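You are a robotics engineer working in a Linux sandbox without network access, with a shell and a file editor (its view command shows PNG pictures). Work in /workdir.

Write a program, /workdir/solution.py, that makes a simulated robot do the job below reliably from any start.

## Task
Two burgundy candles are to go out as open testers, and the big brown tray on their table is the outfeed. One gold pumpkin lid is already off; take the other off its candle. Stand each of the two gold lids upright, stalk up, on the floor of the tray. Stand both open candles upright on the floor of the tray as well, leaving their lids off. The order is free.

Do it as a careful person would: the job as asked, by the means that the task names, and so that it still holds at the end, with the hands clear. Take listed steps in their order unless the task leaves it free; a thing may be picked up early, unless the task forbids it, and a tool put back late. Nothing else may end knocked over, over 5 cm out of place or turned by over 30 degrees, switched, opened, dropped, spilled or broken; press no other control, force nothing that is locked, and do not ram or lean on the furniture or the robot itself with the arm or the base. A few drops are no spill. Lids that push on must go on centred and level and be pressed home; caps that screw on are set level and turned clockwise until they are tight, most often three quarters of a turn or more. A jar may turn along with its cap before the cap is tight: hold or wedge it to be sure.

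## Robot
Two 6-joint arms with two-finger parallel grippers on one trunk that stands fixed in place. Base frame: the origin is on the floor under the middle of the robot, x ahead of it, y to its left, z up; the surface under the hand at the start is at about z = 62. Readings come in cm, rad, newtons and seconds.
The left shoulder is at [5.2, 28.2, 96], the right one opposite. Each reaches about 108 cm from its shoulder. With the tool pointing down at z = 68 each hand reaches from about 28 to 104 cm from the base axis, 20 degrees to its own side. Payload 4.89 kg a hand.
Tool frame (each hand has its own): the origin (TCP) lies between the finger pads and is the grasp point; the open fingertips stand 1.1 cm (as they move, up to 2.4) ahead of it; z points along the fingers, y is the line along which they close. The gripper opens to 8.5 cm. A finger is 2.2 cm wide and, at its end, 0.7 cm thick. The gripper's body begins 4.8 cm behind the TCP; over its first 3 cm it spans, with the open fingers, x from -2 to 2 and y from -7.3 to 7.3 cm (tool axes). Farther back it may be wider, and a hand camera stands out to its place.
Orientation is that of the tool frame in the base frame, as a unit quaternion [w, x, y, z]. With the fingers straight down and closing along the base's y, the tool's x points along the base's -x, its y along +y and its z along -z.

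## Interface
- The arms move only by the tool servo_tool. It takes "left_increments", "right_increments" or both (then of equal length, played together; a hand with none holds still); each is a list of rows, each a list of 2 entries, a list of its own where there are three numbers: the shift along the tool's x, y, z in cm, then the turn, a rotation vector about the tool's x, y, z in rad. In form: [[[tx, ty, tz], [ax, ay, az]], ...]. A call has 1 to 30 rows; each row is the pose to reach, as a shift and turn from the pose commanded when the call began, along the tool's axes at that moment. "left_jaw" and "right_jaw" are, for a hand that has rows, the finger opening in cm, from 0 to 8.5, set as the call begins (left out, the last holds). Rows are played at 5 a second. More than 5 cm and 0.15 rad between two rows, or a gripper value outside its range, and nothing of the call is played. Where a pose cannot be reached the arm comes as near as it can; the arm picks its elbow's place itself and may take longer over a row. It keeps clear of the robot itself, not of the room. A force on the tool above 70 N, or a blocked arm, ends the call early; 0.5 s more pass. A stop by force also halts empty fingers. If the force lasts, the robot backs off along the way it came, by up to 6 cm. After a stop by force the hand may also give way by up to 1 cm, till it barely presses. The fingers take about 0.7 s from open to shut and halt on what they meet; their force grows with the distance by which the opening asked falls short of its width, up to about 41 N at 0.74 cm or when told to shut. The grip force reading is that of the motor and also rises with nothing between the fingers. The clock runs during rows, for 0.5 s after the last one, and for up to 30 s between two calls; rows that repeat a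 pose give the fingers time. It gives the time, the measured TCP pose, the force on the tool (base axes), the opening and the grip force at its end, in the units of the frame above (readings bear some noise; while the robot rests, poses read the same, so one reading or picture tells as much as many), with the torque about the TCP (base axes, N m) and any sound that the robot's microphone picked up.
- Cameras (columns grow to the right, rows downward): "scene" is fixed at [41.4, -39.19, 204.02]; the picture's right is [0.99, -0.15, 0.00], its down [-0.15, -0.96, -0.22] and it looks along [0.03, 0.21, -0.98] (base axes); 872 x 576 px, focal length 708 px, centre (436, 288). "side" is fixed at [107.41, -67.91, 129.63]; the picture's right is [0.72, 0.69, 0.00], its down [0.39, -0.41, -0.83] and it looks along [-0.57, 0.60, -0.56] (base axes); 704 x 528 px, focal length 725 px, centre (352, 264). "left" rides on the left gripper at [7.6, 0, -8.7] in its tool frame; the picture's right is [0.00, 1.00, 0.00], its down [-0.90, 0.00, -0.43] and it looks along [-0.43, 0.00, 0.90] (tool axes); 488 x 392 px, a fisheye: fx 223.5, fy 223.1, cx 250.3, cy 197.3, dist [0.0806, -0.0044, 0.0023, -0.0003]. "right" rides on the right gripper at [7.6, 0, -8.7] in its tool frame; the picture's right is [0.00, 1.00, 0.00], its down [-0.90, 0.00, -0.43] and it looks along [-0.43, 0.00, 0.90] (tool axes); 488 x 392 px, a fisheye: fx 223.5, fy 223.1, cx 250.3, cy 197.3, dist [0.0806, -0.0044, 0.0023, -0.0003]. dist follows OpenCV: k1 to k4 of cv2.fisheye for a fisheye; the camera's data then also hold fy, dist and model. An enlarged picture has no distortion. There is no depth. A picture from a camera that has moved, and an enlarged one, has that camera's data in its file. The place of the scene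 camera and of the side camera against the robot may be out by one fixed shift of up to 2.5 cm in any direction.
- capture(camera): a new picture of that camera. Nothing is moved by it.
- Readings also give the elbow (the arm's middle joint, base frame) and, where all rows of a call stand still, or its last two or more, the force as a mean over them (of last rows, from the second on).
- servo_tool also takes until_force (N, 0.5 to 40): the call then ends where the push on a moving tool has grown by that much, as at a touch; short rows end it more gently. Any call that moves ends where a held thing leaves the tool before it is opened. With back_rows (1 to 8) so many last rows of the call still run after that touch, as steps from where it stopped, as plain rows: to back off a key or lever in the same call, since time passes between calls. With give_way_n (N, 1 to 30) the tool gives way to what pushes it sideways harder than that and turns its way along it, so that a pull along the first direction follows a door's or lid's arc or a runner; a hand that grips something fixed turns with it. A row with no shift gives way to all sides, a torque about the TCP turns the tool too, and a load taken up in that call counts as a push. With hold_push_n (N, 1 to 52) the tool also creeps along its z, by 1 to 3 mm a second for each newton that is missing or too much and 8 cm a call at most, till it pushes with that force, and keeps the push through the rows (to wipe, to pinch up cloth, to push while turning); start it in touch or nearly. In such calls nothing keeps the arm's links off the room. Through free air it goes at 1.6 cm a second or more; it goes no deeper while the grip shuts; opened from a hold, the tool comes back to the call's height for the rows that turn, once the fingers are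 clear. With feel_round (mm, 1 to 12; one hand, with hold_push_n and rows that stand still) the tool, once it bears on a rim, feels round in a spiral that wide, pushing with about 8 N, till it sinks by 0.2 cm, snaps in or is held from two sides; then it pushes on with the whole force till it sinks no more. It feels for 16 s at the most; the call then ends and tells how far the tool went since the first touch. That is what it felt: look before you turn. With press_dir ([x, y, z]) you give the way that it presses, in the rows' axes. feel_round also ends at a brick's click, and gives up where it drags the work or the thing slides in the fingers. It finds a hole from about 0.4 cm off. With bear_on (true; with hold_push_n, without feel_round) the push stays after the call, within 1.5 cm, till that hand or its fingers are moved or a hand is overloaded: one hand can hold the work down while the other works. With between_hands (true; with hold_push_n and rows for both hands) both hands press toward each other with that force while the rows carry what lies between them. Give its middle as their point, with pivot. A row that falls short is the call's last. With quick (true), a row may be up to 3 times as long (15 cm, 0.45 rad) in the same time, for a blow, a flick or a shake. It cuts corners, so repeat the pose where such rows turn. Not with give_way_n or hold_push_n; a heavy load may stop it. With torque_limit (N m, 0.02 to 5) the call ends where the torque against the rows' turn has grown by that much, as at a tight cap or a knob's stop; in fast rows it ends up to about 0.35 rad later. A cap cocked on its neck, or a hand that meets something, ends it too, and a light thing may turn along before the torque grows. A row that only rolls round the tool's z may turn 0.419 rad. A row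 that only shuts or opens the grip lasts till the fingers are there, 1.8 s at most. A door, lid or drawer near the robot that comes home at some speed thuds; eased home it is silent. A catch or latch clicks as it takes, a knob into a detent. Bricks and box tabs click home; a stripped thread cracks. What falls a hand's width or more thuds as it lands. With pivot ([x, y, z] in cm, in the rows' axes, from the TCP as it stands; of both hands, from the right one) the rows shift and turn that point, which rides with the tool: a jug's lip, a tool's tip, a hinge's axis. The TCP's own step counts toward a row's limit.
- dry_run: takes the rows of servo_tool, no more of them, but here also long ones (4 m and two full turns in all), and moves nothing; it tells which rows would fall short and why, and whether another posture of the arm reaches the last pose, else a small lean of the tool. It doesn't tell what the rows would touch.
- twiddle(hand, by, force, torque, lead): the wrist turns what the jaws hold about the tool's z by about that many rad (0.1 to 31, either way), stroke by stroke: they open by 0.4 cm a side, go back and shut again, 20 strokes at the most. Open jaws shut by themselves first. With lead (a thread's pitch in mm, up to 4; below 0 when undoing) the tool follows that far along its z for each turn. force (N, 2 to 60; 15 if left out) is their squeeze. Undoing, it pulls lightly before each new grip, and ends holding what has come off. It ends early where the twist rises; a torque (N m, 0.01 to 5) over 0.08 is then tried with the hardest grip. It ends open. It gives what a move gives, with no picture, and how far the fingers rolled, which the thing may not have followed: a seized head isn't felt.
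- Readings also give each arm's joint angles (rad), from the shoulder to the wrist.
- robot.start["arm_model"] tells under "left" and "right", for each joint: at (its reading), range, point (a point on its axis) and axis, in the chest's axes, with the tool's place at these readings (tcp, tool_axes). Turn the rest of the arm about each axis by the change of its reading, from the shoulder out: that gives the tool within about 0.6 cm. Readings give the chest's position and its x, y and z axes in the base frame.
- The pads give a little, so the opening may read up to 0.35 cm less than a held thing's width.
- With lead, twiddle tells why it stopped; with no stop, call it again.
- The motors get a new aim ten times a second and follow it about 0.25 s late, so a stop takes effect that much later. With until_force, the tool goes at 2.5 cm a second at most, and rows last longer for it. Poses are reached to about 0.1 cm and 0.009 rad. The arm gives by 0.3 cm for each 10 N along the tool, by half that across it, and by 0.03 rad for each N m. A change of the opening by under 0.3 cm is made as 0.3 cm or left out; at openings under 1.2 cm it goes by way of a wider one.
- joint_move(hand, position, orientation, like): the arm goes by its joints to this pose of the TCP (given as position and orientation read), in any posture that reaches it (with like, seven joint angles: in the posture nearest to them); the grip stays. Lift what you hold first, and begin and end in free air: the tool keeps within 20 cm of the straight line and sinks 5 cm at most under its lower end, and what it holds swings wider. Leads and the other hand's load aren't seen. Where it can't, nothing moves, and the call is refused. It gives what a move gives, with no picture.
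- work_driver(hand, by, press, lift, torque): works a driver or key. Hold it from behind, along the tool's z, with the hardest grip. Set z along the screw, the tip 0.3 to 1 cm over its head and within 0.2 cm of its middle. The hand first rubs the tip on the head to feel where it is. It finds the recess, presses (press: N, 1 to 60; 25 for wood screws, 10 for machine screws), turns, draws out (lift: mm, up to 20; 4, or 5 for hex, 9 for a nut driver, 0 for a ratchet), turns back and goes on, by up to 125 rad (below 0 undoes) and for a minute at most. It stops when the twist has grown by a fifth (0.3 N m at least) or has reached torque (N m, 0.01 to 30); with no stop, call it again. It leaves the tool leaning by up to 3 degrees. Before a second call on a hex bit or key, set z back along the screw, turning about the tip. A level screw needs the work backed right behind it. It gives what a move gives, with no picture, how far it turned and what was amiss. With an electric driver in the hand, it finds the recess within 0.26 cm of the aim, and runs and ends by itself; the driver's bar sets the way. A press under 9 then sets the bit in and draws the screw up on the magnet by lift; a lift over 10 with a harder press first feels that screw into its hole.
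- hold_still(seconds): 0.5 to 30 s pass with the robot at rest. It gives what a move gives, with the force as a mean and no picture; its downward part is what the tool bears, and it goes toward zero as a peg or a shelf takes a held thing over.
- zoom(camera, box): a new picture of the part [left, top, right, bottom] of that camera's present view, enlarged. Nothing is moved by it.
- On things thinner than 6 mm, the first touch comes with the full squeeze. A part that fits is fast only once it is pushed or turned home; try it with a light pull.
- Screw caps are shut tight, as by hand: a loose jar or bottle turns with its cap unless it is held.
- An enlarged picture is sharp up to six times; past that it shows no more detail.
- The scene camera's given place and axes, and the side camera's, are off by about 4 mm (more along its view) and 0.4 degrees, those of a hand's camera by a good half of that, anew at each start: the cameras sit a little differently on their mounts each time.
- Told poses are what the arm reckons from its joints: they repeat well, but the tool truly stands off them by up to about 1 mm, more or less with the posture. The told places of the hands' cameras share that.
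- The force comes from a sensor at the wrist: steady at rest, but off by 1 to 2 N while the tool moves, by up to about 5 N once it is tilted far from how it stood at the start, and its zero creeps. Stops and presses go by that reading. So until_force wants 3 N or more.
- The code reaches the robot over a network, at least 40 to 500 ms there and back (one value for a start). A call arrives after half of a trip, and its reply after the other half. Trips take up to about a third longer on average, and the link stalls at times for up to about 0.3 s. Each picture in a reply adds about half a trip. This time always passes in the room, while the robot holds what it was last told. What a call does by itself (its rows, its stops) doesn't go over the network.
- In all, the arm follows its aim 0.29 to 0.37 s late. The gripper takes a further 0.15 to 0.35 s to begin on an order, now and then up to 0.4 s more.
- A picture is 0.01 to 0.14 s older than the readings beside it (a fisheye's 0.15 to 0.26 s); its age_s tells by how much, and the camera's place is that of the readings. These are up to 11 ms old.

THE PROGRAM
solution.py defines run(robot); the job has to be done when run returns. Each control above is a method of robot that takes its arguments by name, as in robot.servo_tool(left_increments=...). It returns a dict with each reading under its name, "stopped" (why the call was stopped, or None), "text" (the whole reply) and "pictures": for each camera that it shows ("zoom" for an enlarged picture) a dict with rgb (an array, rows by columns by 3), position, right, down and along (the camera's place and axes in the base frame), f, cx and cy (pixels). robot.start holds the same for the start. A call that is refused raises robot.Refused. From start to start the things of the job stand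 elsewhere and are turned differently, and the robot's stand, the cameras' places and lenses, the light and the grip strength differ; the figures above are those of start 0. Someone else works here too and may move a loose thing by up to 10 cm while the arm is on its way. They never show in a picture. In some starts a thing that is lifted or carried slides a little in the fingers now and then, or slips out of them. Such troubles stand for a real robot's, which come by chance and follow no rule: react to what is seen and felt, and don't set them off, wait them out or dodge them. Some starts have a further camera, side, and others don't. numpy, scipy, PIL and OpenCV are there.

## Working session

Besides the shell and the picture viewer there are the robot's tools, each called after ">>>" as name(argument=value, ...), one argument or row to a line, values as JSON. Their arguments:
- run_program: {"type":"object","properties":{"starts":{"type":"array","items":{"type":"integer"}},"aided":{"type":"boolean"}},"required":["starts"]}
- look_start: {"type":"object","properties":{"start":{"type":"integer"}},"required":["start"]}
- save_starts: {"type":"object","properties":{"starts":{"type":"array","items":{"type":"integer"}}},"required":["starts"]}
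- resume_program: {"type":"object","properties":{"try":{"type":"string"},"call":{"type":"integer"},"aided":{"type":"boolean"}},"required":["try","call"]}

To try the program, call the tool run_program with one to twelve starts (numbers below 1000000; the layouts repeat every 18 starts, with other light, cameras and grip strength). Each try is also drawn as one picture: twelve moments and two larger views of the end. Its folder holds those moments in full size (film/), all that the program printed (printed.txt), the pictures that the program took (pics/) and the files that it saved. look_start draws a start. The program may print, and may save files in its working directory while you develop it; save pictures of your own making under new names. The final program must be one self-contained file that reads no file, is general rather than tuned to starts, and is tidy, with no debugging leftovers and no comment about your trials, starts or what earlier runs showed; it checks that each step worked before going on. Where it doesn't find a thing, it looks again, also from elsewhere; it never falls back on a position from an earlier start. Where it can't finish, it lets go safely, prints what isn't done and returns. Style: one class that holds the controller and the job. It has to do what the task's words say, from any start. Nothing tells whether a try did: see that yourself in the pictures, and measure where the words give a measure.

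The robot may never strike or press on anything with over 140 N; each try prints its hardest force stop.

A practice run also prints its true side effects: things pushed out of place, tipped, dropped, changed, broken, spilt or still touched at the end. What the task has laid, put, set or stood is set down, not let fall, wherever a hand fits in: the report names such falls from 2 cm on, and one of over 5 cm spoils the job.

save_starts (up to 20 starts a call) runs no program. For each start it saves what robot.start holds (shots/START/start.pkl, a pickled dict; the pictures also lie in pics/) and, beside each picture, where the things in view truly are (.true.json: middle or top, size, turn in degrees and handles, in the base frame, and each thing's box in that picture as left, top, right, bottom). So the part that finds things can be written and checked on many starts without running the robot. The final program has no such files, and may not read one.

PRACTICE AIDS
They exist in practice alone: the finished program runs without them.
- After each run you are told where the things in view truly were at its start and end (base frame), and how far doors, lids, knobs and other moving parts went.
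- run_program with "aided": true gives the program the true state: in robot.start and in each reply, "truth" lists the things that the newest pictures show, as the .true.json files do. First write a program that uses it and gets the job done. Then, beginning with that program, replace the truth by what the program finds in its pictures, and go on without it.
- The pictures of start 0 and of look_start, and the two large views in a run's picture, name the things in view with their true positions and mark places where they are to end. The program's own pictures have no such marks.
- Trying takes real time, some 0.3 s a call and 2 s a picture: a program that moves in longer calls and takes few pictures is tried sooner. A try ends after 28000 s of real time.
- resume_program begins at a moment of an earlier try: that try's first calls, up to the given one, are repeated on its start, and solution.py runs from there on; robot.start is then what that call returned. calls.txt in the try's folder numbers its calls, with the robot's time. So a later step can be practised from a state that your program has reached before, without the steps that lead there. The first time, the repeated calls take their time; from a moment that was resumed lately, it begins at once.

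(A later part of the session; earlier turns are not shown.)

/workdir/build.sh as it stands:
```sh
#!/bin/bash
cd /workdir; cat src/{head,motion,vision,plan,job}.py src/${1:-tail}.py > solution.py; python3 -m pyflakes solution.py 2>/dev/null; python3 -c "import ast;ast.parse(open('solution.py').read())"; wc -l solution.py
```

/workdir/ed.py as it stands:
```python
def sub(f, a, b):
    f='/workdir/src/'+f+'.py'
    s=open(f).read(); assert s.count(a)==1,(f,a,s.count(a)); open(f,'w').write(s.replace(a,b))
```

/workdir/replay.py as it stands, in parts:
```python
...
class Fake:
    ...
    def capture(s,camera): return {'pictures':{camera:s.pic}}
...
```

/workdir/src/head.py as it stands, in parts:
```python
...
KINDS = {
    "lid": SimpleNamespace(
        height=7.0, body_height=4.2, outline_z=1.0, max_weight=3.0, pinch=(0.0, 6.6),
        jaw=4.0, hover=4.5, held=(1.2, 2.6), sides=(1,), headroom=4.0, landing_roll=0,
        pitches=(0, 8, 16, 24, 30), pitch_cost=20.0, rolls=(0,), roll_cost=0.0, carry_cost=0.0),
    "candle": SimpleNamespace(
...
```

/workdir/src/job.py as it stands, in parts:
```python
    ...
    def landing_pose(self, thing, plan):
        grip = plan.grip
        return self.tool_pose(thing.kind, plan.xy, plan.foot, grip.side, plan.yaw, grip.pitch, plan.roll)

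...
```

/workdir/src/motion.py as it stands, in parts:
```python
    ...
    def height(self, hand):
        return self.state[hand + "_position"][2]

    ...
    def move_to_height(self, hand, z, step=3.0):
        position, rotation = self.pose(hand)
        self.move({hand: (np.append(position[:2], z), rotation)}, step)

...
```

```bash
cd /workdir && cat mont.py | head -20; cat slides.py | head -40; python3 - <<'E'
import cv2,numpy as np
d='runs/019_start338/pics/'
ims=[cv2.imread(d+n+'_right.png') for n in ('021','034','049','074')]
cv2.imwrite('my/m338.png',np.vstack([np.hstack(ims[:2]),np.hstack(ims[2:])]))
E
```

```text
import sys,cv2,numpy as np
def mont(files,out,cols=3,w=650):
    ims=[]
    for f in files:
        im=cv2.imread(f) if isinstance(f,str) else f
        s=w/im.shape[1]
        im=cv2.resize(im,None,fx=s,fy=s,interpolation=cv2.INTER_AREA if s<1 else cv2.INTER_CUBIC)
        if isinstance(f,str): cv2.putText(im,f.split('/')[-1][:-4],(3,16),0,0.55,(0,0,255),2)
        ims.append(im)
    h=max(i.shape[0] for i in ims)
    ims=[np.pad(i[:,:w],((0,h-i.shape[0]),(0,max(0,w-i.shape[1])),(0,0))) for i in ims]
    while len(ims)%cols: ims.append(np.zeros_like(ims[0]))
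    cv2.imwrite(out,np.vstack([np.hstack(ims[i:i+cols]) for i in range(0,len(ims),cols)]))
if __name__=='__main__':
    mont(sys.argv[4:],sys.argv[1],int(sys.argv[2]),int(sys.argv[3]))
import sys,re,ast
for d in sys.argv[1:]:
    out=[];cur=None
    for l in open(d+'/log.txt'):
        w=l.split()
        m=re.findall(r'<(\w) d(\[.*?\]) tilt(\d+)>',l)
        wd=re.search(r' w([\d.]+) g([\d.]+)',l)
        if 'pick>set_jaw' in l:
            cur=[f"w{wd.group(1)} g{wd.group(2)}"]; out.append(cur); last=None
        if cur is None or not wd or 'hold_still' in l: continue
        if 'release' in l or 'recover' in l: cur=None; continue
        if m:
            k,dd,t=min(m,key=lambda a:sum(x*x for x in ast.literal_eval(a[1])))
            z=ast.literal_eval(dd)[2]
            if last is None: cur.append(f"{k}{z}/{t}")
            elif abs(z-last[0])>0.25 or abs(int(t)-last[1])>2: cur.append(f"[{w[2].replace('move_to_height>move','up')} {z}/{t} w{wd.group(1)}]")
            else: continue
            last=(z,int(t))
        if 'left the tool' in l: cur.append('LEFT@'+w[2])
    print(d.split('/')[-1],' | '.join(' '.join(c) for c in out))
```

View /workdir/my/m338.png

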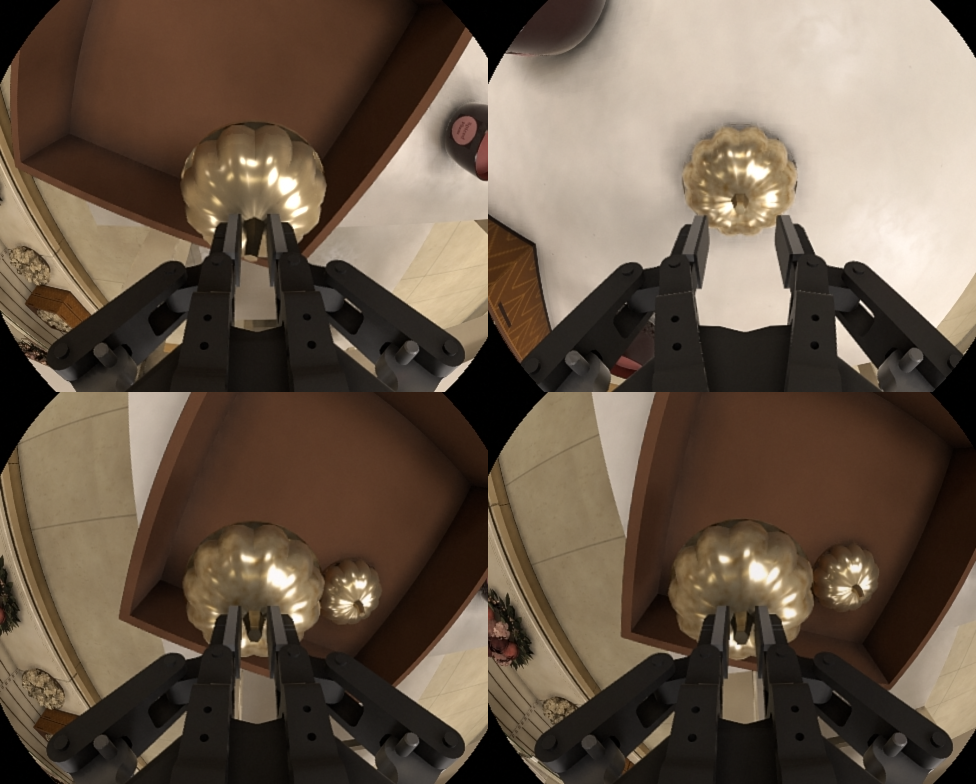

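```bash
cd /workdir && cat > solution.py <<'E'
def run(robot):
    s=robot.start
    print({k:v for k,v in s.items() if k.startswith('right') or k in('stopped','time','heard')})
    print(s['text'][:600])
    print([t for t in robot.capture(camera='right').get('truth',[]) if 'lid' in t['name']])
E
```

```text
(no output)
```

>>> resume_program(
  try="019_start338",
  call=36,
  aided=true,
)

```text
start 338: the program ran to its end; ended at 78 s after 1 calls; force stops 0; side effects: gilt candle/cap is still touched; picture: runs/020_start338/film.png
truly, at the start (base frame, cm): gold pumpkin lid middle [60.0, 21.1, 65.5], turned 180.0 degrees; upper left wreath tray top [78.1, -35.2, 62.4], turned 153.0 degrees; burgundy candle middle [85.3, 3.3, 65.9], turned -11.0 degrees; gold pumpkin lid middle [85.3, 3.3, 73.4], turned -11.0 degrees; burgundy candle middle [41.4, 5.1, 65.9], turned 62.0 degrees; kraft wreath tray middle [78.0, -35.1, 67.2], turned 154.0 degrees
truly, at the end (base frame, cm): gold pumpkin lid middle [81.5, -45.9, 79.6], turned 180.0 degrees; upper left wreath tray top [78.1, -35.2, 62.4], turned 153.0 degrees; burgundy candle middle [85.3, 3.3, 65.9], turned -11.0 degrees; gold pumpkin lid middle [88.3, -31.4, 65.9], turned -31.0 degrees; burgundy candle middle [41.4, 5.1, 65.9], turned 62.0 degrees; kraft wreath tray middle [78.0, -35.1, 67.2], turned 154.0 degrees
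{'stopped': None, 'time': 77.2, 'right_position': [81.17, -45.83, 83.11], 'right_orientation': [0.003, -0.001, 1.0, -0.001], 'right_contact_force': [-0.8, -0.6, -0.7], 'right_ft_torque': [0.1, -0.12, -0.01], 'right_width': 1.59, 'right_grasp_force': 25.8, 'right_joint angles': [-0.23, 0.773, 0.0, 1.307, 2.086, 1.571, -0.23], 'right_elbow': [35.1, -48.11, 126.4], "right joints allow a turn about the tool's z of": [3.142, -2.793]}
time: 77.2
left_position: [55.99, 38.06, 130.0]
left_orientation: [0.027, -0.002, 1.0, -0.002]
left_contact_force: [0.4, 0.1, 0.1]
left_ft_torque: [0.0, 0.05, -0.05]
left_width: 8.53
left_grasp_force: 0.1
left_joint angles: [-0.199, 0.019, 0.0, 1.155, 1.227, 1.557, -0.194]
left_elbow: [6.9, 41.51, 138.5]
right_position: [81.17, -45.83, 83.11]
right_orientation: [0.003, -0.001, 1.0, -0.001]
right_contact_force: [-0.8, -0.6, -0.7]
right_ft_torque: [0.1, -0.12, -0.01]
right_width: 1.59
right_grasp_force: 25.8
right_joint angles: [-0.23, 0.773, 0.0, 1.307, 2.086, 1.571, -0.23]
right_elbow: [35.1, 
[{'name': 'gold pumpkin lid', 'centre': [81.5, -45.8, 79.6], 'size': [10.4, 10.4, 7.0], 'yaw': 180.0, 'tilt': 0, 'foot_top_z': [76.0, 83.2]}, {'name': 'gold pumpkin lid', 'centre': [88.3, -31.4, 65.9], 'size': [10.2, 10.2, 7.0], 'yaw': -31.0, 'tilt': 0, 'foot_top_z': [62.4, 69.4]}]
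```

>>> resume_program(
  try="019_start338",
  call=39,
  aided=true,
)

```text
start 338: the program ran to its end; ended at 84 s after 1 calls; force stops 0; side effects: gilt candle/cap is still touched; picture: runs/021_start338/film.png
truly, at the start (base frame, cm): gold pumpkin lid middle [60.0, 21.1, 65.5], turned 180.0 degrees; upper left wreath tray top [78.1, -35.2, 62.4], turned 153.0 degrees; burgundy candle middle [85.3, 3.3, 65.9], turned -11.0 degrees; gold pumpkin lid middle [85.3, 3.3, 73.4], turned -11.0 degrees; burgundy candle middle [41.4, 5.1, 65.9], turned 62.0 degrees; kraft wreath tray middle [78.0, -35.1, 67.2], turned 154.0 degrees
truly, at the end (base frame, cm): gold pumpkin lid middle [81.4, -45.8, 67.1], turned 179.0 degrees; upper left wreath tray top [78.1, -35.2, 62.4], turned 153.0 degrees; burgundy candle middle [85.3, 3.3, 65.9], turned -11.0 degrees; gold pumpkin lid middle [88.3, -31.4, 65.9], turned -31.0 degrees; burgundy candle middle [41.4, 5.1, 65.9], turned 62.0 degrees; kraft wreath tray middle [78.0, -35.1, 67.2], turned 154.0 degrees
{'stopped': None, 'time': 84.0, 'right_position': [81.15, -45.82, 70.61], 'right_orientation': [-0.002, 0.004, 1.0, 0.003], 'right_contact_force': [-0.9, -0.4, 0.3], 'right_ft_torque': [0.06, -0.14, -0.01], 'right_width': 1.59, 'right_grasp_force': 25.8, 'right_joint angles': [-0.232, 0.951, 0.0, 1.337, 2.283, 1.566, -0.223], 'right_elbow': [39.9, -49.31, 120.7], "right joints allow a turn about the tool's z of": [3.142, -2.793]}
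time: 84.0
left_position: [55.99, 38.06, 130.0]
left_orientation: [0.027, -0.002, 1.0, -0.002]
left_contact_force: [0.6, -0.1, -0.2]
left_ft_torque: [0.04, 0.08, -0.04]
left_width: 8.53
left_grasp_force: 0.1
left_joint angles: [-0.199, 0.019, 0.0, 1.155, 1.227, 1.557, -0.194]
left_elbow: [6.9, 41.51, 138.5]
right_position: [81.15, -45.82, 70.61]
right_orientation: [-0.002, 0.004, 1.0, 0.003]
right_contact_force: [-0.9, -0.4, 0.3]
right_ft_torque: [0.06, -0.14, -0.01]
right_width: 1.59
right_grasp_force: 25.8
right_joint angles: [-0.232, 0.951, 0.0, 1.337, 2.283, 1.566, -0.223]
right_elbow: [39
[{'name': 'gold pumpkin lid', 'centre': [81.4, -45.8, 67.1], 'size': [10.4, 10.4, 7.0], 'yaw': 179.0, 'tilt': 0, 'foot_top_z': [63.5, 70.7]}, {'name': 'gold pumpkin lid', 'centre': [88.3, -31.4, 65.9], 'size': [10.2, 10.2, 7.0], 'yaw': -31.0, 'tilt': 0, 'foot_top_z': [62.4, 69.4]}]
```

```bash
cd /workdir && ./build.sh && cmp solution.py old/solution_v3.py
```

```text
874 solution.py
```

```bash
cd /workdir && python3 slides.py $(ls -d runs/00[6-8]_* runs/01[1-25]_* | while read d; do [ -f $d/log.txt ] && echo $d; done) 2>&1 | grep -E '\[|LEFT' | cut -c1-420
```

```text
006_start12 w1.64 g29.9 g-3.2/0 [carry>move -3.6/3 w1.6] | w1.6 g29.5 g-3.1/0 [set_down>feel_down -3.4/1 w1.6] | w0.29 g26.1 b-4.6/1 | w0.33 g25.9 b-4.5/2 [set_down>feel_down -5.1/1 w0.33]
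006_start7 w1.61 g32.2 g-3.2/0 [carry>up -4.3/1 w1.61] [carry>move -8.7/0 w0.0] LEFT@carry>move | w1.61 g32.0 g-3.2/0 [carry>move -3.6/1 w1.61] | w1.61 g32.2 g-3.0/0 | w0.29 g27.8 b-4.6/1 | w0.29 g27.5 b-4.6/1 [carry>move -4.9/1 w0.33]
007_start14 w1.59 g24.7 g-3.0/0 LEFT@carry>move [approach>move -7.7/0 w4.03] [pick>feel_down -3.1/0 w4.03] | w1.59 g25.5 g-3.1/0 [carry>up -3.5/0 w1.59] [carry>move -5.0/0 w0.99] [approach>move -7.5/0 w4.03] [pick>feel_down -3.1/0 w4.03] | w1.59 g24.6 g-3.1/0 | w0.55 g24.1 b-4.4/1 | w0.64 g25.0 b-4.5/1
007_start15 w1.58 g29.8 g-3.1/1 [carry>move -5.2/1 w1.01] | w1.58 g29.6 g-3.3/0 LEFT@carry>move_to_height>move [approach>move -7.8/0 w4.0] [pick>feel_down -3.3/0 w4.0] | w1.66 g29.9 g-3.2/1 | w0.58 g29.0 b-4.5/1 | w0.29 g26.5 b-4.5/1 | w0.29 g25.6 b-4.6/1
007_start16 w1.59 g41.3 g-3.0/1 | w1.59 g42.1 g-3.0/0 | w0.28 g37.7 b-4.5/1 [carry>move -5.2/1 w0.32] | w0.28 g38.0 b-4.6/1 [carry>up -5.1/1 w0.28] [carry>move -6.2/9 w0.36] [set_down>feel_down -6.0/5 w0.36] [set_down>feel_down -5.6/1 w0.32]
008_start20 w1.65 g22.8 g-3.1/1 [carry>move -3.6/3 w1.59] | w1.59 g22.5 g-3.1/0 [carry>move -3.6/0 w1.59] | w0.45 g20.6 b-4.6/1 | w0.51 g21.4 b-4.6/0 [set_down>feel_down -4.9/1 w0.39]
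008_start21 w1.6 g41.0 g-3.0/1 | w1.6 g41.0 g-3.1/0 [carry>move -5.1/0 w0.99] | w0.27 g36.4 b-4.5/1 [carry>move -5.3/1 w0.3] | w0.34 g36.8 b-4.6/1 [carry>up -5.1/1 w0.27]
008_start22 w1.6 g29.7 g-3.2/0 [set_down>feel_down -3.7/1 w1.6] | w1.6 g29.1 g-3.2/0 | w0.27 g25.5 b-4.6/1 [carry>move -5.8/7 w0.41] [set_down>feel_down -5.2/0 w0.32] | w0.27 g25.3 b-4.5/1 | w0.27 g25.6 b-4.6/0 [carry>move -5.5/4 w0.36] [set_down>feel_down -5.2/0 w0.32]
008_start23 w1.6 g38.5 g-3.0/0 [carry>move -3.3/0 w1.6] | w1.6 g39.1 g-3.1/0 | w0.28 g34.8 b-4.6/1 [carry>move -4.9/1 w0.28] | w0.28 g34.6 b-4.6/1
008_start24 w1.63 g27.7 g-3.0/0 | w1.6 g27.4 g-3.1/0 | w0.27 g24.0 b-4.6/0 [carry>up -5.0/1 w0.31] [carry>move -6.9/20 w0.54] [set_down>feel_down -6.0/5 w0.37] [set_down>feel_down -5.6/1 w0.27] | w0.51 g26.7 b-4.6/1
008_start29 w1.6 g20.0 g-3.2/0 LEFT@carry>move [approach>move -7.6/0 w4.03] [pick>feel_down -3.1/0 w4.03] | w1.6 g19.7 g-3.1/0 [carry>up -3.4/0 w1.6] | w0.64 g19.6 b-4.6/0 | w0.61 g19.7 b-4.5/1
011_start41 w1.6 g37.0 g-3.0/0 [t=35.9 -7.0/0 w2.96] [approach>move -8.0/0 w4.02] [approach>move -7.6/0 w4.02] [pick>feel_down -3.1/0 w4.02] | w1.6 g37.4 g-3.1/0 | w1.6 g36.2 g-3.1/0 | w0.27 g32.7 b-4.5/1 [carry>move -8.0/31 w0.39] | w0.59 g36.6 b-4.6/1 | w0.27 g32.5 b-4.6/0 [carry>move -5.8/5 w0.35] [set_down>feel_down -5.4/1 w0.31]
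011_start45 w1.64 g23.6 g-3.0/0 [approach>move -10.8/130 w6.52] [pick>feel_down -3.7/130 w6.52] | w3.92 g23.8 g-4.0/130 [carry>up -4.2/126 w3.89] [carry>move -0.6/34 w3.89] | w1.6 g23.6 g-3.1/0 [carry>move -3.7/0 w1.6] | w1.6 g23.6 g-3.2/0 LEFT@carry>move_to_height>move [approach>move -7.6/0 w4.03] [pick>feel_down -3.1/0 w4.03] | w1.64 g24.2 g-3.1/1 [carry>move -3.4/3 w1.6] [set_down>feel_down -3.9/4 w1.6] | w0.4 g21
011_start46 w1.6 g41.7 g-3.0/1 [pick>up -3.9/2 w1.6] [approach>move -7.7/0 w4.0] [pick>feel_down -3.1/0 w4.0] | w1.6 g41.8 g-3.1/0 LEFT@carry>move_to_height>move [approach>move -7.6/0 w4.04] [pick>feel_down -3.1/0 w4.04] | w1.6 g41.5 g-3.1/0 [carry>move -3.4/0 w1.6] | w0.6 g41.4 b-4.5/2 | w0.29 g37.5 b-4.5/1 [carry>move -6.2/7 w0.36] [approach>move -9.1/0 w3.04] [pick>feel_down -4.6/0 w3.04] | w0.53 g40.5 b-4.6/1
011_start52 w1.6 g20.5 g-3.0/0 [approach>move -7.6/0 w3.96] [pick>feel_down -3.1/0 w3.96] | w1.6 g20.9 g-3.1/0 | w0.32 g17.0 b-4.5/1 [pick>up -4.8/2 w0.36] [carry>move -5.8/11 w0.55] [set_down>feel_down -5.0/0 w0.32] | w0.29 g16.7 b-4.5/1 [pick>up -4.8/2 w0.36] LEFT@carry>move_to_height>move [approach>move -9.1/0 w3.04] [pick>feel_down -4.6/0 w3.04] | w0.48 g19.5 b-4.5/1
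012_start36 w1.6 g42.8 g-3.0/0 [approach>move -7.6/0 w3.99] [pick>feel_down -3.0/0 w3.99] | w1.6 g43.2 g-3.1/0 | w0.27 g38.5 b-4.6/1 | w0.63 g43.1 b-4.5/1
012_start37 w1.6 g37.3 g-3.1/0 [approach>move -7.6/0 w4.0] [pick>feel_down -3.1/0 w4.0] | w1.6 g37.8 g-3.1/0 [carry>up -3.5/0 w1.6] [carry>move -3.8/0 w1.6] | w0.64 g37.3 b-4.5/1 | w0.56 g37.9 b-4.6/1 LEFT@carry>move_to_height>move [approach>move -9.0/0 w3.04] [pick>feel_down -4.6/0 w3.04] | w0.64 g38.2 b-4.5/1 [carry>move -4.8/1 w0.6]
012_start44 w1.61 g30.1 g-3.1/0 [t=32.9 -9.8/0 w2.96] [approach>move -10.7/0 w4.03] [approach>move -7.6/0 w4.03] [pick>feel_down -3.0/0 w4.03] | w1.61 g29.9 g-3.1/0 [carry>move -3.7/0 w1.61] | w1.61 g29.8 g-3.1/0 | w0.29 g25.9 b-4.6/0 | w0.65 g29.9 b-4.5/1
012_start46 w1.6 g41.8 g-3.0/1 [approach>move -7.6/0 w4.0] [pick>feel_down -3.1/0 w4.0] | w1.6 g41.8 g-3.2/0 [set_down>feel_down -3.8/0 w1.6] | w1.6 g41.9 g-3.1/0 | w0.29 g37.3 b-4.6/1 | w0.29 g37.3 b-4.4/1
012_start49 w1.6 g33.7 g-3.0/0 [approach>move -10.8/130 w6.53] [pick>feel_down -3.8/130 w6.53] | w4.08 g33.9 g-4.1/130 [carry>move -0.8/37 w3.92] | w1.6 g34.2 g-3.1/0 | w1.63 g33.8 g-3.1/1 | w0.65 g33.8 b-4.6/1 | w0.55 g32.6 b-4.6/0
012_start50 w1.59 g20.3 g-3.1/0 [approach>move -10.7/133 w6.52] [pick>feel_down -3.7/133 w6.52] | w4.12 g19.4 g-3.8/133 [pick>up -3.9/130 w4.0] [carry>move -0.7/38 w4.0] | w1.59 g19.9 g-3.2/0 | w1.64 g19.9 g-3.0/1 | w0.64 g19.7 b-4.6/0 | w0.32 g16.0 b-4.6/0 [pick>up -4.9/3 w0.4] [set_down>feel_down -4.7/0 w0.32]
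015_start112 w1.6 g40.6 g-3.2/0 [carry>up -3.4/3 w1.56] [set_down>feel_down -3.4/0 w1.56] | w1.6 g41.1 g-3.1/0 [set_down>feel_down -3.6/0 w1.6] | w0.28 g36.3 b-4.4/1 [carry>move -5.0/1 w0.28] | w0.6 g40.6 b-4.5/1 | w0.52 g39.4 b-4.5/1
015_start124 w1.61 g23.8 g-2.9/1 [carry>move -3.4/1 w1.61] | w1.61 g24.0 g-3.2/0 | w0.29 g20.0 b-4.6/1 | w0.33 g19.7 b-4.5/1
```

```bash
cd /workdir && cat > solution.py <<'E'
def run(robot):
    s=robot.start
    print({k:v for k,v in s.items() if k in('stopped','time','heard','right_position','right_width','right_grasp_force')})
E
```

```text
(no output)
```

>>> resume_program(
  try="019_start338",
  call=39,
)

```text
start 338: the program ran to its end; ended at 84 s after 0 calls; force stops 0; side effects: gilt candle/cap is still touched; picture: runs/022_start338/film.png
truly, at the start (base frame, cm): gold pumpkin lid middle [60.0, 21.1, 65.5], turned 180.0 degrees; upper left wreath tray top [78.1, -35.2, 62.4], turned 153.0 degrees; burgundy candle middle [85.3, 3.3, 65.9], turned -11.0 degrees; gold pumpkin lid middle [85.3, 3.3, 73.4], turned -11.0 degrees; burgundy candle middle [41.4, 5.1, 65.9], turned 62.0 degrees; kraft wreath tray middle [78.0, -35.1, 67.2], turned 154.0 degrees
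truly, at the end (base frame, cm): gold pumpkin lid middle [81.4, -45.8, 67.1], turned 179.0 degrees; upper left wreath tray top [78.1, -35.2, 62.4], turned 153.0 degrees; burgundy candle middle [85.3, 3.3, 65.9], turned -11.0 degrees; gold pumpkin lid middle [88.3, -31.4, 65.9], turned -31.0 degrees; burgundy candle middle [41.4, 5.1, 65.9], turned 62.0 degrees; kraft wreath tray middle [78.0, -35.1, 67.2], turned 154.0 degrees
{'stopped': None, 'time': 84.0, 'right_position': [81.15, -45.82, 70.61], 'right_width': 1.59, 'right_grasp_force': 25.8}
```

```bash
cd /workdir && ./build.sh && cmp solution.py old/solution_v3.py; grep -l "tray_has_moved True" runs/*/log.txt; for s in 333 337; do paste -sd' ' runs/019_start$s/calls.txt | sed 's/servo_tool/S/g; s/capture/C/g; s/hold_still/H/g; s/ s / /g; s/[0-9]* [0-9.]* //g' ; done
```

```text
874 solution.py
S4.4 C4.5 C9.8 S9.9 C11.3 S11.4 C12.8 S13.9 H17.1 S19.2 S20.7 S21.9 H23.2 S28.4 S28.4 C28.5 C34.4 S37.1 S38.3 H40.2 S42.5 S42.6 C49.7 S50.6 S57.4 S58.3 S58.4 C60.3 S60.3 C61.9 S63.0 H66.1 S68.3 S69.8 S71.0 H72.7 S74.0 S80.8 S81.7 S81.8 C81.9 C89.3 S90.2 S90.3 C92.1 S92.2 C93.7 S94.8 H98.0 S100.1 S101.7 S102.8 H105.0 S111.7 S113.4 S113.5 C113.6 C119.4 S122.1 S123.3 H125.4 S127.7 S127.8 C133.2 S133.2 C134.8 S134.8 C136.3 S137.4 H140.6 S142.7 S144.2 S145.4 H147.7 S152.2 S152.3 C152.4 C158.8 S161.6 S162.7 H164.1 S165.2 H167.6 S169.7 S169.8 C175.0 S175.1 C176.7 S176.7 C177.9 H181.1 S183.2 S184.8 S185.9 H188.4 S194.2 S194.2 C194.3 C200.7 S203.4 S204.6 H205.9 S207.1 H209.6 S211.8 S211.8 C216.4 S216.5 C216.6 C
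S4.9 C5.2 C11.9 S12.2 C13.9 S14.1 C15.8 S17.1 H20.4 S22.5 S24.2 S25.6 H27.2 S28.7 S34.6 S34.8 C35.2 C42.0 S42.2 C43.9 S44.2 C45.8 S47.2 H50.5 S52.8 S54.5 S55.8 H57.3 S61.8 S62.0 C62.4 C68.5 S70.9 S72.3 H74.5 S77.0 S77.3 C82.8 S83.0 C85.2 S85.4 C87.1 S88.5 H91.8 S94.1 S95.8 S97.1 H99.4 S106.3 S106.5 C106.9 C113.0 S116.0 S117.3 H119.6 S122.1 S122.4 C127.6 S127.8 C129.7 S129.9 C131.6 S132.9 H136.2 S138.5 S140.2 S141.5 H144.0 S148.5 S148.8 C149.2 C156.1 S158.8 S160.2 H161.7 S163.0 H165.5 S167.8 S168.1 C172.9 S173.2 C175.1 S175.3 C177.0 S178.3 H181.6 S184.8 S186.6 S187.9 H191.3 S196.2 S196.5 C196.8 C203.6 S206.5 S207.8 H209.3 S210.6 H213.2 S215.4 S215.7 C220.3 S220.6 C221.0 C
```

```bash
cd /workdir && python3 - <<'E'
from ed import sub
sub('head','''#   headroom      room left under the thing while it is carried
''','''#   headroom      room left under the thing while it is carried
#   sag           most that it can hang lower in the fingers than it was taken
''')
sub('head','''        jaw=4.0, hover=4.5, held=(1.2, 2.6), sides=(1,), headroom=4.0, landing_roll=0,''','''        jaw=4.0, hover=4.5, held=(1.2, 2.6), sides=(1,), headroom=4.0, sag=3.5, landing_roll=0,''')
sub('head','''sides=(1, -1), headroom=5.0, landing_roll=0,''','''sides=(1, -1), headroom=5.0, sag=6.0, landing_roll=0,''')
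sub('head','''sides=(1, -1), headroom=4.0, landing_roll=-62,''','''sides=(1, -1), headroom=4.0, sag=6.0, landing_roll=-62,''')
sub('head','''# Most that a thing can sag in the fingers, and limits of patience.
MAX_SAG = 6.0
''','''# Limits of patience.
''')
sub('job','''        """Lower the held thing until it stands, let go and rise."""
        hand = plan.grip.hand
        position, rotation = self.landing_pose(thing, plan)
''','''        """Lower the held thing, by feel over the last part, until it stands; let go and rise."""
        hand, sag = plan.grip.hand, KINDS[thing.kind].sag
        position, rotation = self.landing_pose(thing, plan)
        self.move_to_height(hand, min(self.height(hand), position[2] + sag + 0.5))
''')
sub('job','position[2] < MAX_SAG:','position[2] < sag:')
sub('job','position[2] + MAX_SAG:','position[2] + sag:')
E
./build.sh devtail; grep -n MAX_SAG solution.py; sed -n '/def set_down/,/def release/p' solution.py
```

```text
924 solution.py
    def set_down(self, thing, plan):
        """Lower the held thing, by feel over the last part, until it stands; let go and rise."""
        hand, sag = plan.grip.hand, KINDS[thing.kind].sag
        position, rotation = self.landing_pose(thing, plan)
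        self.move_to_height(hand, min(self.height(hand), position[2] + sag + 0.5))
        touched = (self.feel_down(hand, position + 1.6 * UP, rotation, step=0.5, force=5.0)
                   or self.feel_down(hand, position - 3.5 * UP, rotation, step=0.2))
        self.check_held()
        # A thing that has swung in the fingers touches early, and rights itself under a light push.
        if 1.0 < self.height(hand) - position[2] < sag:
            touched = self.feel_down(hand, position - 1.0 * UP, rotation, step=0.2, force=10.0)
            self.check_held()
        if not touched or self.height(hand) > position[2] + sag:
            raise RuntimeError(f"the {thing.kind} did not come to stand at the expected height")
        self.release()
        thing.xy, thing.foot = plan.xy, plan.foot

    def release(self):
```

>>> run_program(
  starts=[338,339,24,22,46],
  aided=true,
)

```text
start 338: the program ran to its end; ended at 182 s after 95 calls; force stops 0; side effects: none; picture: runs/023_start338/film.png
truly, at the start (base frame, cm): gold pumpkin lid middle [60.0, 21.1, 65.5], turned 180.0 degrees; upper left wreath tray top [78.1, -35.2, 62.4], turned 153.0 degrees; burgundy candle middle [85.3, 3.3, 65.9], turned -11.0 degrees; gold pumpkin lid middle [85.3, 3.3, 73.4], turned -11.0 degrees; burgundy candle middle [41.4, 5.1, 65.9], turned 62.0 degrees; kraft wreath tray middle [78.0, -35.1, 67.2], turned 154.0 degrees
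truly, at the end (base frame, cm): gold pumpkin lid middle [81.4, -45.8, 65.9], turned 180.0 degrees; upper left wreath tray top [78.1, -35.2, 62.4], turned 153.0 degrees; burgundy candle middle [73.4, -24.5, 66.3], turned 36.0 degrees; gold pumpkin lid middle [88.2, -31.5, 65.9], turned -31.0 degrees; burgundy candle middle [66.8, -38.7, 66.3], turned 57.0 degrees
Done: both lids and both open candles stand in the tray.

start 339: the program ran to its end; ended at 281 s after 130 calls; force stops 0; side effects: none; picture: runs/023_start339/film.png
truly, at the start (base frame, cm): gold pumpkin lid middle [55.0, 40.1, 65.5], turned 180.0 degrees; upper left wreath tray top [68.3, -42.1, 62.4], turned -86.0 degrees; burgundy candle middle [70.5, 40.7, 65.9], turned 178.0 degrees; gold pumpkin lid middle [70.5, 40.7, 73.4], turned 178.0 degrees; burgundy candle middle [37.6, 14.5, 65.9], turned 24.0 degrees
truly, at the end (base frame, cm): gold pumpkin lid middle [76.6, -49.9, 65.9], turned 130.0 degrees; upper left wreath tray top [68.3, -42.1, 62.4], turned -86.0 degrees; burgundy candle middle [75.0, -34.1, 66.3], turned 178.0 degrees; gold pumpkin lid middle [59.3, -34.8, 65.9], turned 128.0 degrees; burgundy candle middle [60.7, -51.0, 66.3], turned 21.0 degrees
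Done: both lids and both open candles stand in the tray.

start 24: the program ran to its end; ended at 280 s after 146 calls; force stops 0; side effects: none; picture: runs/023_start24/film.png
truly, at the start (base frame, cm): gold pumpkin lid middle [63.3, -7.4, 65.5], turned 135.0 degrees; upper left wreath tray top [40.4, -73.0, 62.4], turned -134.0 degrees; burgundy candle middle [52.9, -38.7, 65.9], turned -83.0 degrees; gold pumpkin lid middle [52.9, -38.7, 73.4], turned -83.0 degrees; burgundy candle middle [40.6, -0.7, 65.9], turned 125.0 degrees; kraft wreath tray middle [40.3, -73.1, 67.2], turned -134.0 degrees
truly, at the end (base frame, cm): gold pumpkin lid middle [40.2, -84.7, 65.9], turned -117.0 degrees; upper left wreath tray top [40.4, -73.1, 62.4], turned -134.0 degrees; burgundy candle middle [39.9, -62.2, 66.3], turned -73.0 degrees; gold pumpkin lid middle [51.5, -73.2, 65.9], turned -82.0 degrees; burgundy candle middle [28.9, -73.4, 66.3], turned 64.0 degrees
Setback: a move was stopped (stopped in row 22 (right hand): the held thing left the tool; the commanded pose is now the measured one).
Done: both lids and both open candles stand in the tray.

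start 22: the program ran to its end; ended at 269 s after 120 calls; force stops 0; side effects: none; picture: runs/023_start22/film.png
truly, at the start (base frame, cm): gold pumpkin lid middle [55.0, 31.0, 65.5], turned -180.0 degrees; upper left wreath tray top [68.2, -48.9, 62.4], turned 160.0 degrees; burgundy candle middle [93.2, 18.7, 65.9], turned 35.0 degrees; gold pumpkin lid middle [93.2, 18.7, 73.4], turned 35.0 degrees; burgundy candle middle [69.2, 0.0, 65.9], turned 5.0 degrees; kraft wreath tray middle [68.1, -48.9, 67.2], turned 161.0 degrees
truly, at the end (base frame, cm): gold pumpkin lid middle [73.1, -59.0, 65.9], turned 180.0 degrees; upper left wreath tray top [68.2, -48.9, 62.4], turned 160.0 degrees; burgundy candle middle [78.0, -43.9, 66.3], turned -36.0 degrees; gold pumpkin lid middle [60.6, -37.7, 65.9], turned -5.0 degrees; burgundy candle middle [57.7, -53.8, 66.3], turned 0.0 degrees
Done: both lids and both open candles stand in the tray.

start 46: the program ran to its end; ended at 221 s after 112 calls; force stops 0; side effects: none; picture: runs/023_start46/film.png
truly, at the start (base frame, cm): gold pumpkin lid middle [46.4, 25.0, 65.5], turned 180.0 degrees; upper left wreath tray top [51.3, -41.3, 62.4], turned -14.0 degrees; burgundy candle middle [74.3, 28.0, 65.9], turned 8.0 degrees; gold pumpkin lid middle [74.3, 28.0, 73.4], turned 8.0 degrees; burgundy candle middle [63.8, 1.5, 65.9], turned -178.0 degrees; kraft wreath tray middle [51.4, -41.3, 67.2], turned -13.0 degrees
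truly, at the end (base frame, cm): gold pumpkin lid middle [57.1, -51.4, 65.9], turned 179.0 degrees; upper left wreath tray top [51.3, -41.3, 62.4], turned -14.0 degrees; burgundy candle middle [39.2, -46.4, 66.3], turned 2.0 degrees; gold pumpkin lid middle [44.8, -32.2, 65.9], turned 8.0 degrees; burgundy candle middle [61.0, -36.1, 66.3], turned -180.0 degrees
Setback: a move was stopped (stopped in row 7 (right hand): the held thing left the tool; the commanded pose is now the measured one).
Done: both lids and both open candles stand in the tray.
```

```bash
cd /workdir && python3 slides.py runs/023_* | cut -c1-700; grep -h -B3 -A14 "left the tool" runs/023_start24/log.txt | cut -c1-200 | head -60; grep -h "set_down>move_to_height" runs/023_*/log.txt | sed 's/.*F\[/F[/' | cut -c1-90 | head -30
```

```text
023_start22 w1.6 g30.2 g-3.2/0 [set_down>feel_down -3.8/1 w1.6] | w1.6 g29.0 g-3.1/0 [carry>move -3.5/0 w1.6] | w0.27 g25.8 b-4.6/0 [carry>move -4.9/0 w0.32] | w0.27 g25.2 b-4.6/1 | w0.65 g29.7 b-4.4/1 [pick>up -5.1/2 w0.68] [carry>up -6.8/17 w0.83] [set_down>feel_down -6.0/4 w0.68] [set_down>feel_down -5.7/0 w0.65]
023_start24 w1.63 g27.7 g-2.9/0 | w1.6 g27.8 g-3.1/0 LEFT@carry>move [pick>feel_down -5.5/137 w6.53] | w4.05 g26.5 g-5.7/135 [pick>up -6.0/126 w3.43] [carry>up -6.5/111 w2.96] [carry>move -2.7/52 w2.96] | w1.6 g27.5 g-3.1/0 | w0.65 g28.0 b-4.5/2 | w0.27 g23.0 b-4.5/1
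023_start338 w1.59 g25.9 g-3.1/1 [set_down>feel_down -3.5/0 w1.59] | w1.59 g25.6 g-3.1/0 | w0.64 g25.8 b-4.6/1 | w0.28 g21.3 b-4.5/1
023_start339 w1.61 g25.9 g-3.2/0 | w1.61 g25.6 g-3.3/0 | w0.63 g26.2 b-4.4/1 | w0.32 g22.2 b-4.5/1 | w0.45 g22.7 b-4.4/1
023_start46 w1.6 g41.5 g-3.0/1 | w1.6 g41.8 g-3.1/0 [carry>move -3.7/0 w1.6] | w0.6 g41.5 b-4.5/1 LEFT@carry>move_to_height>move [approach>move -9.1/0 w3.0] [pick>feel_down -4.6/0 w3.0] | w0.4 g38.8 b-4.5/1 [carry>up -5.1/1 w0.29] | w0.53 g40.6 b-4.6/1
33 servo_tool pick>move_to_height>move t=58.7 r[63.51, -7.69, 69.81] F[-0.1, 0.0, -0.8] w1.6 g28.0 <g d[-0.2, -0.0, -3.1] tilt0>
34 hold_still pick>weight t=60.0 r[63.51, -7.68, 69.8] F[0.09, 0.12, -0.87] w1.6 g27.4 <g d[-0.2, -0.0, -3.1] tilt0>
35 servo_tool carry>move_to_height>move t=62.1 r[63.52, -7.59, 83.16] F[0.3, 0.3, -1.3] w1.6 g27.3 <g d[-0.2, -0.0, -3.2] tilt0>
36 servo_tool carry>move t=67.2 r[47.67, -60.3, 83.3] F[-0.1, 0.2, -0.3] w0.0 g22.5 STOP stopped in row 22 (right hand): the held thing left the tool; the commanded pose is now th
37 servo_tool clear_hands>move_to_height>move t=68.5 r[47.68, -60.33, 83.97] F[0.2, 0.4, -0.4] w0.0 g21.8
38 servo_tool survey>take_station>move t=73.3 r[56.05, -37.99, 129.99] F[-0.1, 0.4, -0.2] w8.53 g0.1
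39 capture survey>look
40 capture survey>look
# fit_tray [40.19, -72.98, 0.77] fit 0.50
# fit_tray [40.25, -73.45, 0.81] fit 0.56
# fit_fallen 2 pics [51.5, -72.14, 1.37] fit 0.44
# fit_fallen 2 pics [54.6, -49.88, 2.37] fit 0.56
41 servo_tool survey>take_station>move t=78.3 l[70.02, 9.98, 122.07] F[-0.5, 1.1, 0.2] w8.53 g0.0 r[70.01, -56.02, 122.13] F[0.4, 0.6, 0.0] w8.53 g0.0
42 capture survey>look
43 capture survey>look
# fit_tray [40.19, -72.98, 0.77] fit 0.55
# fit_tray [40.25, -73.45, 0.81] fit 0.63
# fit_tray [40.23, -73.36, 0.81] fit 0.63
F[0.0, -0.4, -0.3] w1.6 g29.8 <g d[-0.1, 0.1, -3.2] tilt1>
F[0.4, 0.1, 0.2] w1.6 g29.9 <g d[0.1, 0.0, -3.5] tilt1>
F[0.0, 0.0, -5.8] w0.32 g26.5 <b d[-0.1, -4.9, -4.9] tilt0>
F[-0.1, 0.3, -5.3] w0.27 g25.8 <b d[0.4, -5.0, -4.6] tilt1>
F[-0.2, -0.3, -5.5] w0.83 g29.9 <b d[1.2, 3.4, -6.9] tilt17>
F[-0.1, -0.4, -0.7] w1.6 g27.9 <g d[-0.1, 0.1, -3.0] tilt1>
F[-0.4, -1.2, 0.0] w2.96 g26.6 <g d[0.1, 6.0, -2.6] tilt52>
F[0.3, 0.5, -0.3] w1.6 g27.8 <g d[-0.3, 0.0, -3.1] tilt1>
F[0.5, 0.2, -5.1] w0.68 g27.9 <b d[-4.5, -2.5, -4.5] tilt2>
F[0.3, 0.4, -6.2] w0.27 g23.8 <b d[-0.3, 4.9, -4.5] tilt1>
F[-0.6, -0.3, 0.7] w1.59 g25.8 <g d[0.5, 0.0, -3.2] tilt0>
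F[0.0, -1.3, 0.1] w1.59 g26.1 <g d[0.4, 0.0, -3.1] tilt0>
F[0.0, -0.5, -5.0] w0.64 g25.9 <b d[0.0, -5.2, -4.5] tilt2>
F[-0.1, -1.0, -4.7] w0.28 g21.5 <b d[-0.3, 5.0, -4.5] tilt1>
F[-0.2, -1.2, -0.3] w1.61 g25.9 <g d[-0.2, 0.2, -3.2] tilt1>
F[1.1, 0.4, 0.4] w1.61 g25.5 <g d[0.3, 0.0, -3.3] tilt0>
F[-0.5, 0.5, -4.9] w0.63 g25.5 <b d[0.0, -5.1, -4.4] tilt1>
F[-0.3, -0.4, -5.4] w0.35 g22.0 <b d[-0.4, 4.8, -4.5] tilt1>
F[1.6, -0.2, -4.5] w0.45 g23.1 <b d[-0.4, 4.9, -4.4] tilt1>
F[0.4, -0.1, -0.2] w1.6 g41.9 <g d[-0.4, 0.0, -3.1] tilt0>
F[0.1, -0.2, -0.1] w1.6 g41.8 <g d[0.1, -0.0, -3.7] tilt0>
F[0.2, -0.1, -5.0] w0.32 g37.2 <b d[0.5, 4.9, -5.1] tilt0>
F[-0.3, 0.5, -5.2] w0.4 g39.2 <b d[-0.4, -5.0, -4.6] tilt1>
```

View /workdir/runs/023_start24/film.png

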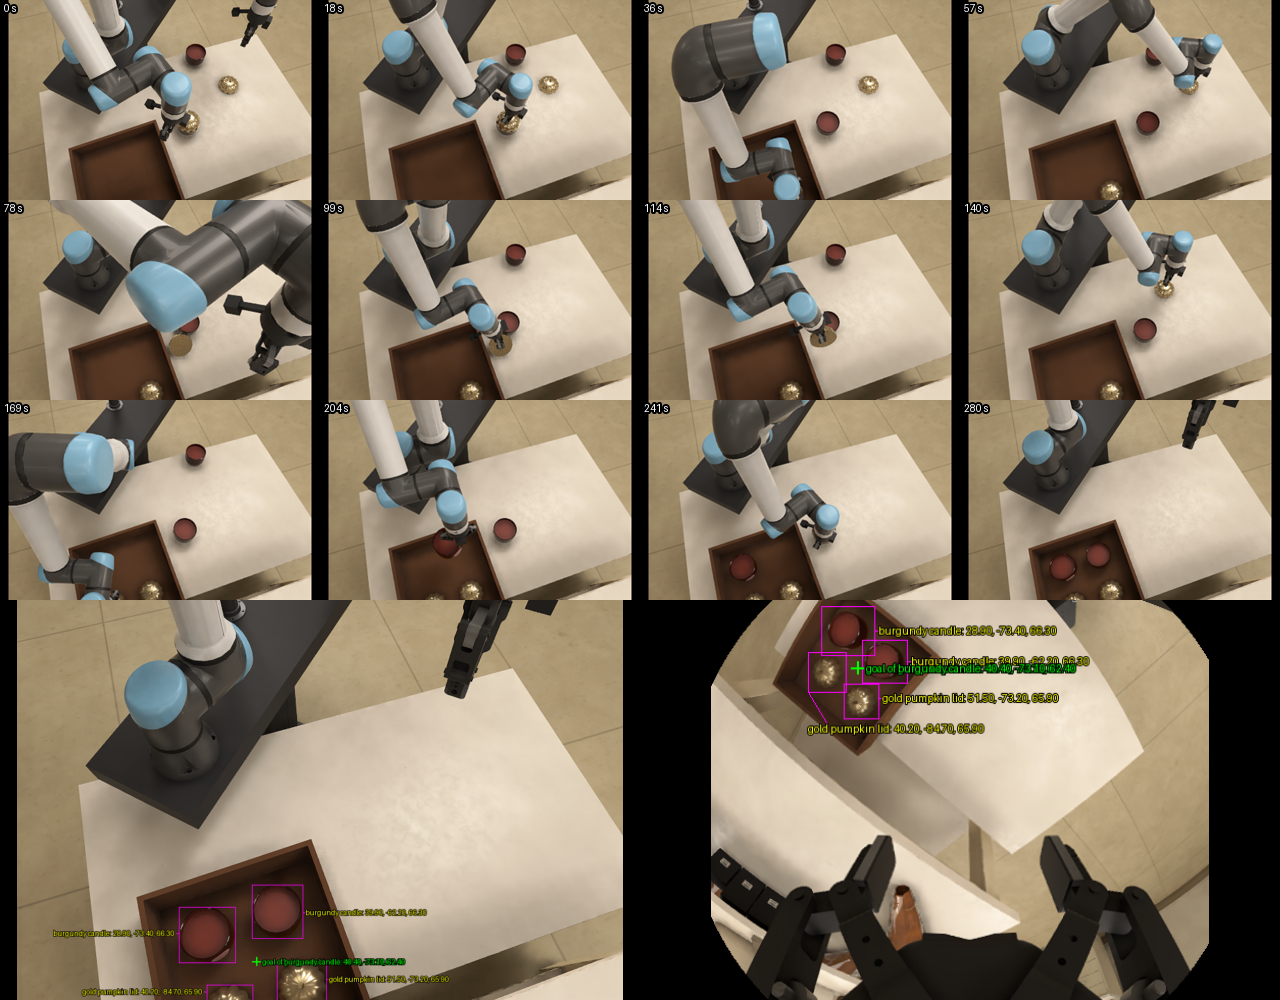

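```bash
cd /workdir && awk '/^4[5-9] |^5[0-9] |^6[0-9] |^7[0-9] /{p=1} /^80 /{p=0} p' runs/023_start24/log.txt | grep -v -E "capture|fit_tray" | cut -c1-190
```

```text
# fit_fallen 6 pics [51.02, -72.06, -0.05] fit 0.52
# fit_fallen 6 pics [54.6, -49.9, 2.32] fit 0.79
# fit_fallen 6 pics [54.6, -49.88, 2.33] fit 0.78
47 servo_tool survey>take_station>move t=93.1 l[56.04, 38.03, 129.99] F[0.0, 0.9, 0.6] w8.53 g0.1 r[55.94, -38.05, 130.06] F[0.4, 0.4, -0.2] w8.53 g0.1
# survey tray [40.23, -73.36, 0.81] lid[51.5, -73.5]@62.4S fallen lid[54.6, -49.9]@62.0 candle[40.5, -0.5]@62.0 candle[52.5, -39.0]@62.0 spots 66
# next_transfer fallen lid[54.6, -49.9] right side1 yaw44 pitch16 roll0 -> [53.0, -16.0] yaw0 qNone cost21
48 servo_tool approach>move t=97.5 r[52.41, -48.76, 83.98] F[0.1, 0.0, 0.2] w6.53 g0.1
# fit_fallen 1 pics [54.32, -49.88, 2.31] fit 0.87
50 servo_tool approach>move t=99.1 r[52.01, -48.69, 76.89] F[0.2, 0.6, 0.0] w6.53 g0.1
# fit_fallen 1 pics [54.44, -49.76, 2.33] fit 0.85
52 servo_tool pick>move t=100.9 r[52.22, -48.65, 76.88] F[0.5, 0.1, -0.2] w6.53 g0.1
53 hold_still pick>weight t=102.2
54 servo_tool pick>feel_down t=106.7 r[52.17, -48.59, 69.87] F[0.4, -0.2, 0.6] w6.53 g0.0 <g d[0.6, 0.6, -5.5] tilt137> <b d[0.7, 9.8, -4.0] tilt0>
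55 servo_tool pick>set_jaw t=108.8 r[52.19, -48.64, 70.25] F[0.02, -0.31, 5.63] w4.05 g26.5 <g d[1.1, 0.3, -5.7] tilt135> <b d[0.7, 9.8, -4.3] tilt0>
56 servo_tool pick>move_to_height>move t=111.0 r[52.21, -48.65, 71.25] F[0.5, -0.2, 3.4] w3.43 g23.9 <g d[1.0, 0.5, -6.0] tilt126> <b d[0.7, 9.9, -5.3] tilt0>
57 hold_still pick>weight t=112.2 r[52.21, -48.64, 71.25] F[0.52, -0.35, 3.4] w3.43 g23.6 <g d[1.0, 0.5, -6.0] tilt126> <b d[0.7, 9.8, -5.3] tilt0>
58 servo_tool carry>move_to_height>move t=114.4 r[52.23, -48.78, 84.67] F[0.4, 0.1, -0.5] w2.96 g26.5 <g d[0.5, 1.3, -6.5] tilt111>
59 servo_tool carry>move t=118.4 r[52.09, -17.6, 84.76] F[-0.6, -1.3, 0.4] w2.96 g27.1 <g d[0.1, 6.0, -2.7] tilt52>
60 servo_tool set_down>move_to_height>move t=119.9 r[52.04, -17.59, 76.85] F[-0.4, -1.2, 0.0] w2.96 g26.6 <g d[0.1, 6.0, -2.6] tilt52>
61 servo_tool set_down>feel_down t=122.7 r[52.08, -17.56, 71.9] F[-0.4, -1.5, 0.1] w2.96 g27.0 <g d[0.1, 6.1, -2.6] tilt52>
62 servo_tool set_down>feel_down t=124.9 r[52.03, -17.6, 70.94] F[0.2, -1.7, 0.4] w2.96 g27.1 <g d[0.1, 6.0, -2.6] tilt52> STOP stopped in row 8 (right hand): the force on the tool changed b
63 hold_still set_down>release>weight t=126.2 r[52.03, -17.59, 70.94] F[-0.03, -1.36, 0.53] w2.96 g25.9 <g d[0.1, 6.0, -2.6] tilt52>
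64 servo_tool set_down>release>set_jaw t=128.5 r[52.02, -17.59, 70.92] F[-0.23, -1.48, 0.51] w8.53 g0.3 <g d[0.8, 4.0, -3.1] tilt34>
65 servo_tool set_down>release>move t=131.1 r[50.75, -26.4, 70.9] F[-1.4, 1.5, 1.3] w8.53 g0.1
66 servo_tool set_down>release>move_to_height>move t=133.2 r[50.81, -26.42, 84.03] F[-0.4, -1.4, 0.2] w8.53 g0.2
# next_transfer lid[53.0, -16.0] right side1 yaw0 pitch0 roll0 -> [40.5, -84.7] yaw0 q(-1, -1) cost1
67 servo_tool approach>move t=137.4 r[52.99, -16.0, 83.97] F[-0.4, -0.1, -0.3] w4.01 g0.2
# locate lid@62.0 [52.9, -15.8] fit 0.61
# locate lid@69.8 [50.8, -17.6] fit 0.19
# fit_fallen 1 pics [51.88, -15.0, 4.9] fit 0.57
69 servo_tool approach>move t=139.5 r[52.84, -15.85, 73.11] F[0.5, 0.4, 0.3] w4.01 g0.0 <g d[-0.0, 0.2, -7.6] tilt0>
# locate lid@62.0 [53.1, -15.7] fit 0.67
# locate lid@69.8 [51.0, -13.6] fit 0.14
# fit_fallen 1 pics [52.34, -15.2, 4.8] fit 0.49
71 servo_tool pick>move t=141.2 r[53.18, -15.71, 73.15] F[0.2, 0.0, -0.1] w4.01 g0.0 <g d[-0.4, 0.1, -7.7] tilt0>
72 hold_still pick>weight t=142.4
73 servo_tool pick>feel_down t=145.6 r[53.15, -15.65, 68.57] F[0.5, 0.5, 0.2] w4.01 g0.0 <g d[-0.4, 0.1, -3.1] tilt0>
74 servo_tool pick>set_jaw t=147.8 r[53.15, -15.65, 68.57] F[0.43, 0.32, 0.15] w1.6 g27.5 <g d[-0.4, 0.1, -3.1] tilt0>
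75 servo_tool pick>move_to_height>move t=149.3 r[53.12, -15.66, 69.77] F[0.4, 0.0, -1.1] w1.6 g28.0 <g d[-0.3, 0.1, -3.1] tilt0>
76 hold_still pick>weight t=150.6 r[53.12, -15.66, 69.77] F[0.52, 0.01, -1.06] w1.6 g27.2 <g d[-0.3, 0.1, -3.1] tilt0>
77 servo_tool carry>move_to_height>move t=152.8 r[53.08, -15.65, 83.12] F[0.2, 0.2, -1.4] w1.6 g27.6 <g d[-0.3, 0.1, -3.0] tilt1>
78 servo_tool carry>move t=159.5 r[40.5, -84.39, 83.16] F[0.0, 0.6, -0.3] w1.6 g27.5 <g d[-0.3, -0.0, -3.1] tilt1>
79 servo_tool carry>move t=160.5 r[40.49, -84.63, 83.14] F[0.0, 0.7, -0.8] w1.6 g27.5 <g d[-0.3, 0.0, -3.0] tilt1>
```

```bash
cd /workdir && ./build.sh && cp solution.py old/solution_v4.py && rm -rf old/src_v4 && cp -r src old/src_v4 && awk 'length>110{print FILENAME": "FNR": "length}' solution.py; tail -5 solution.py
```

```text
875 solution.py
            print("Done: both lids and both open candles stand in the tray.")


def run(robot):
    CandleJob(robot).run()
```

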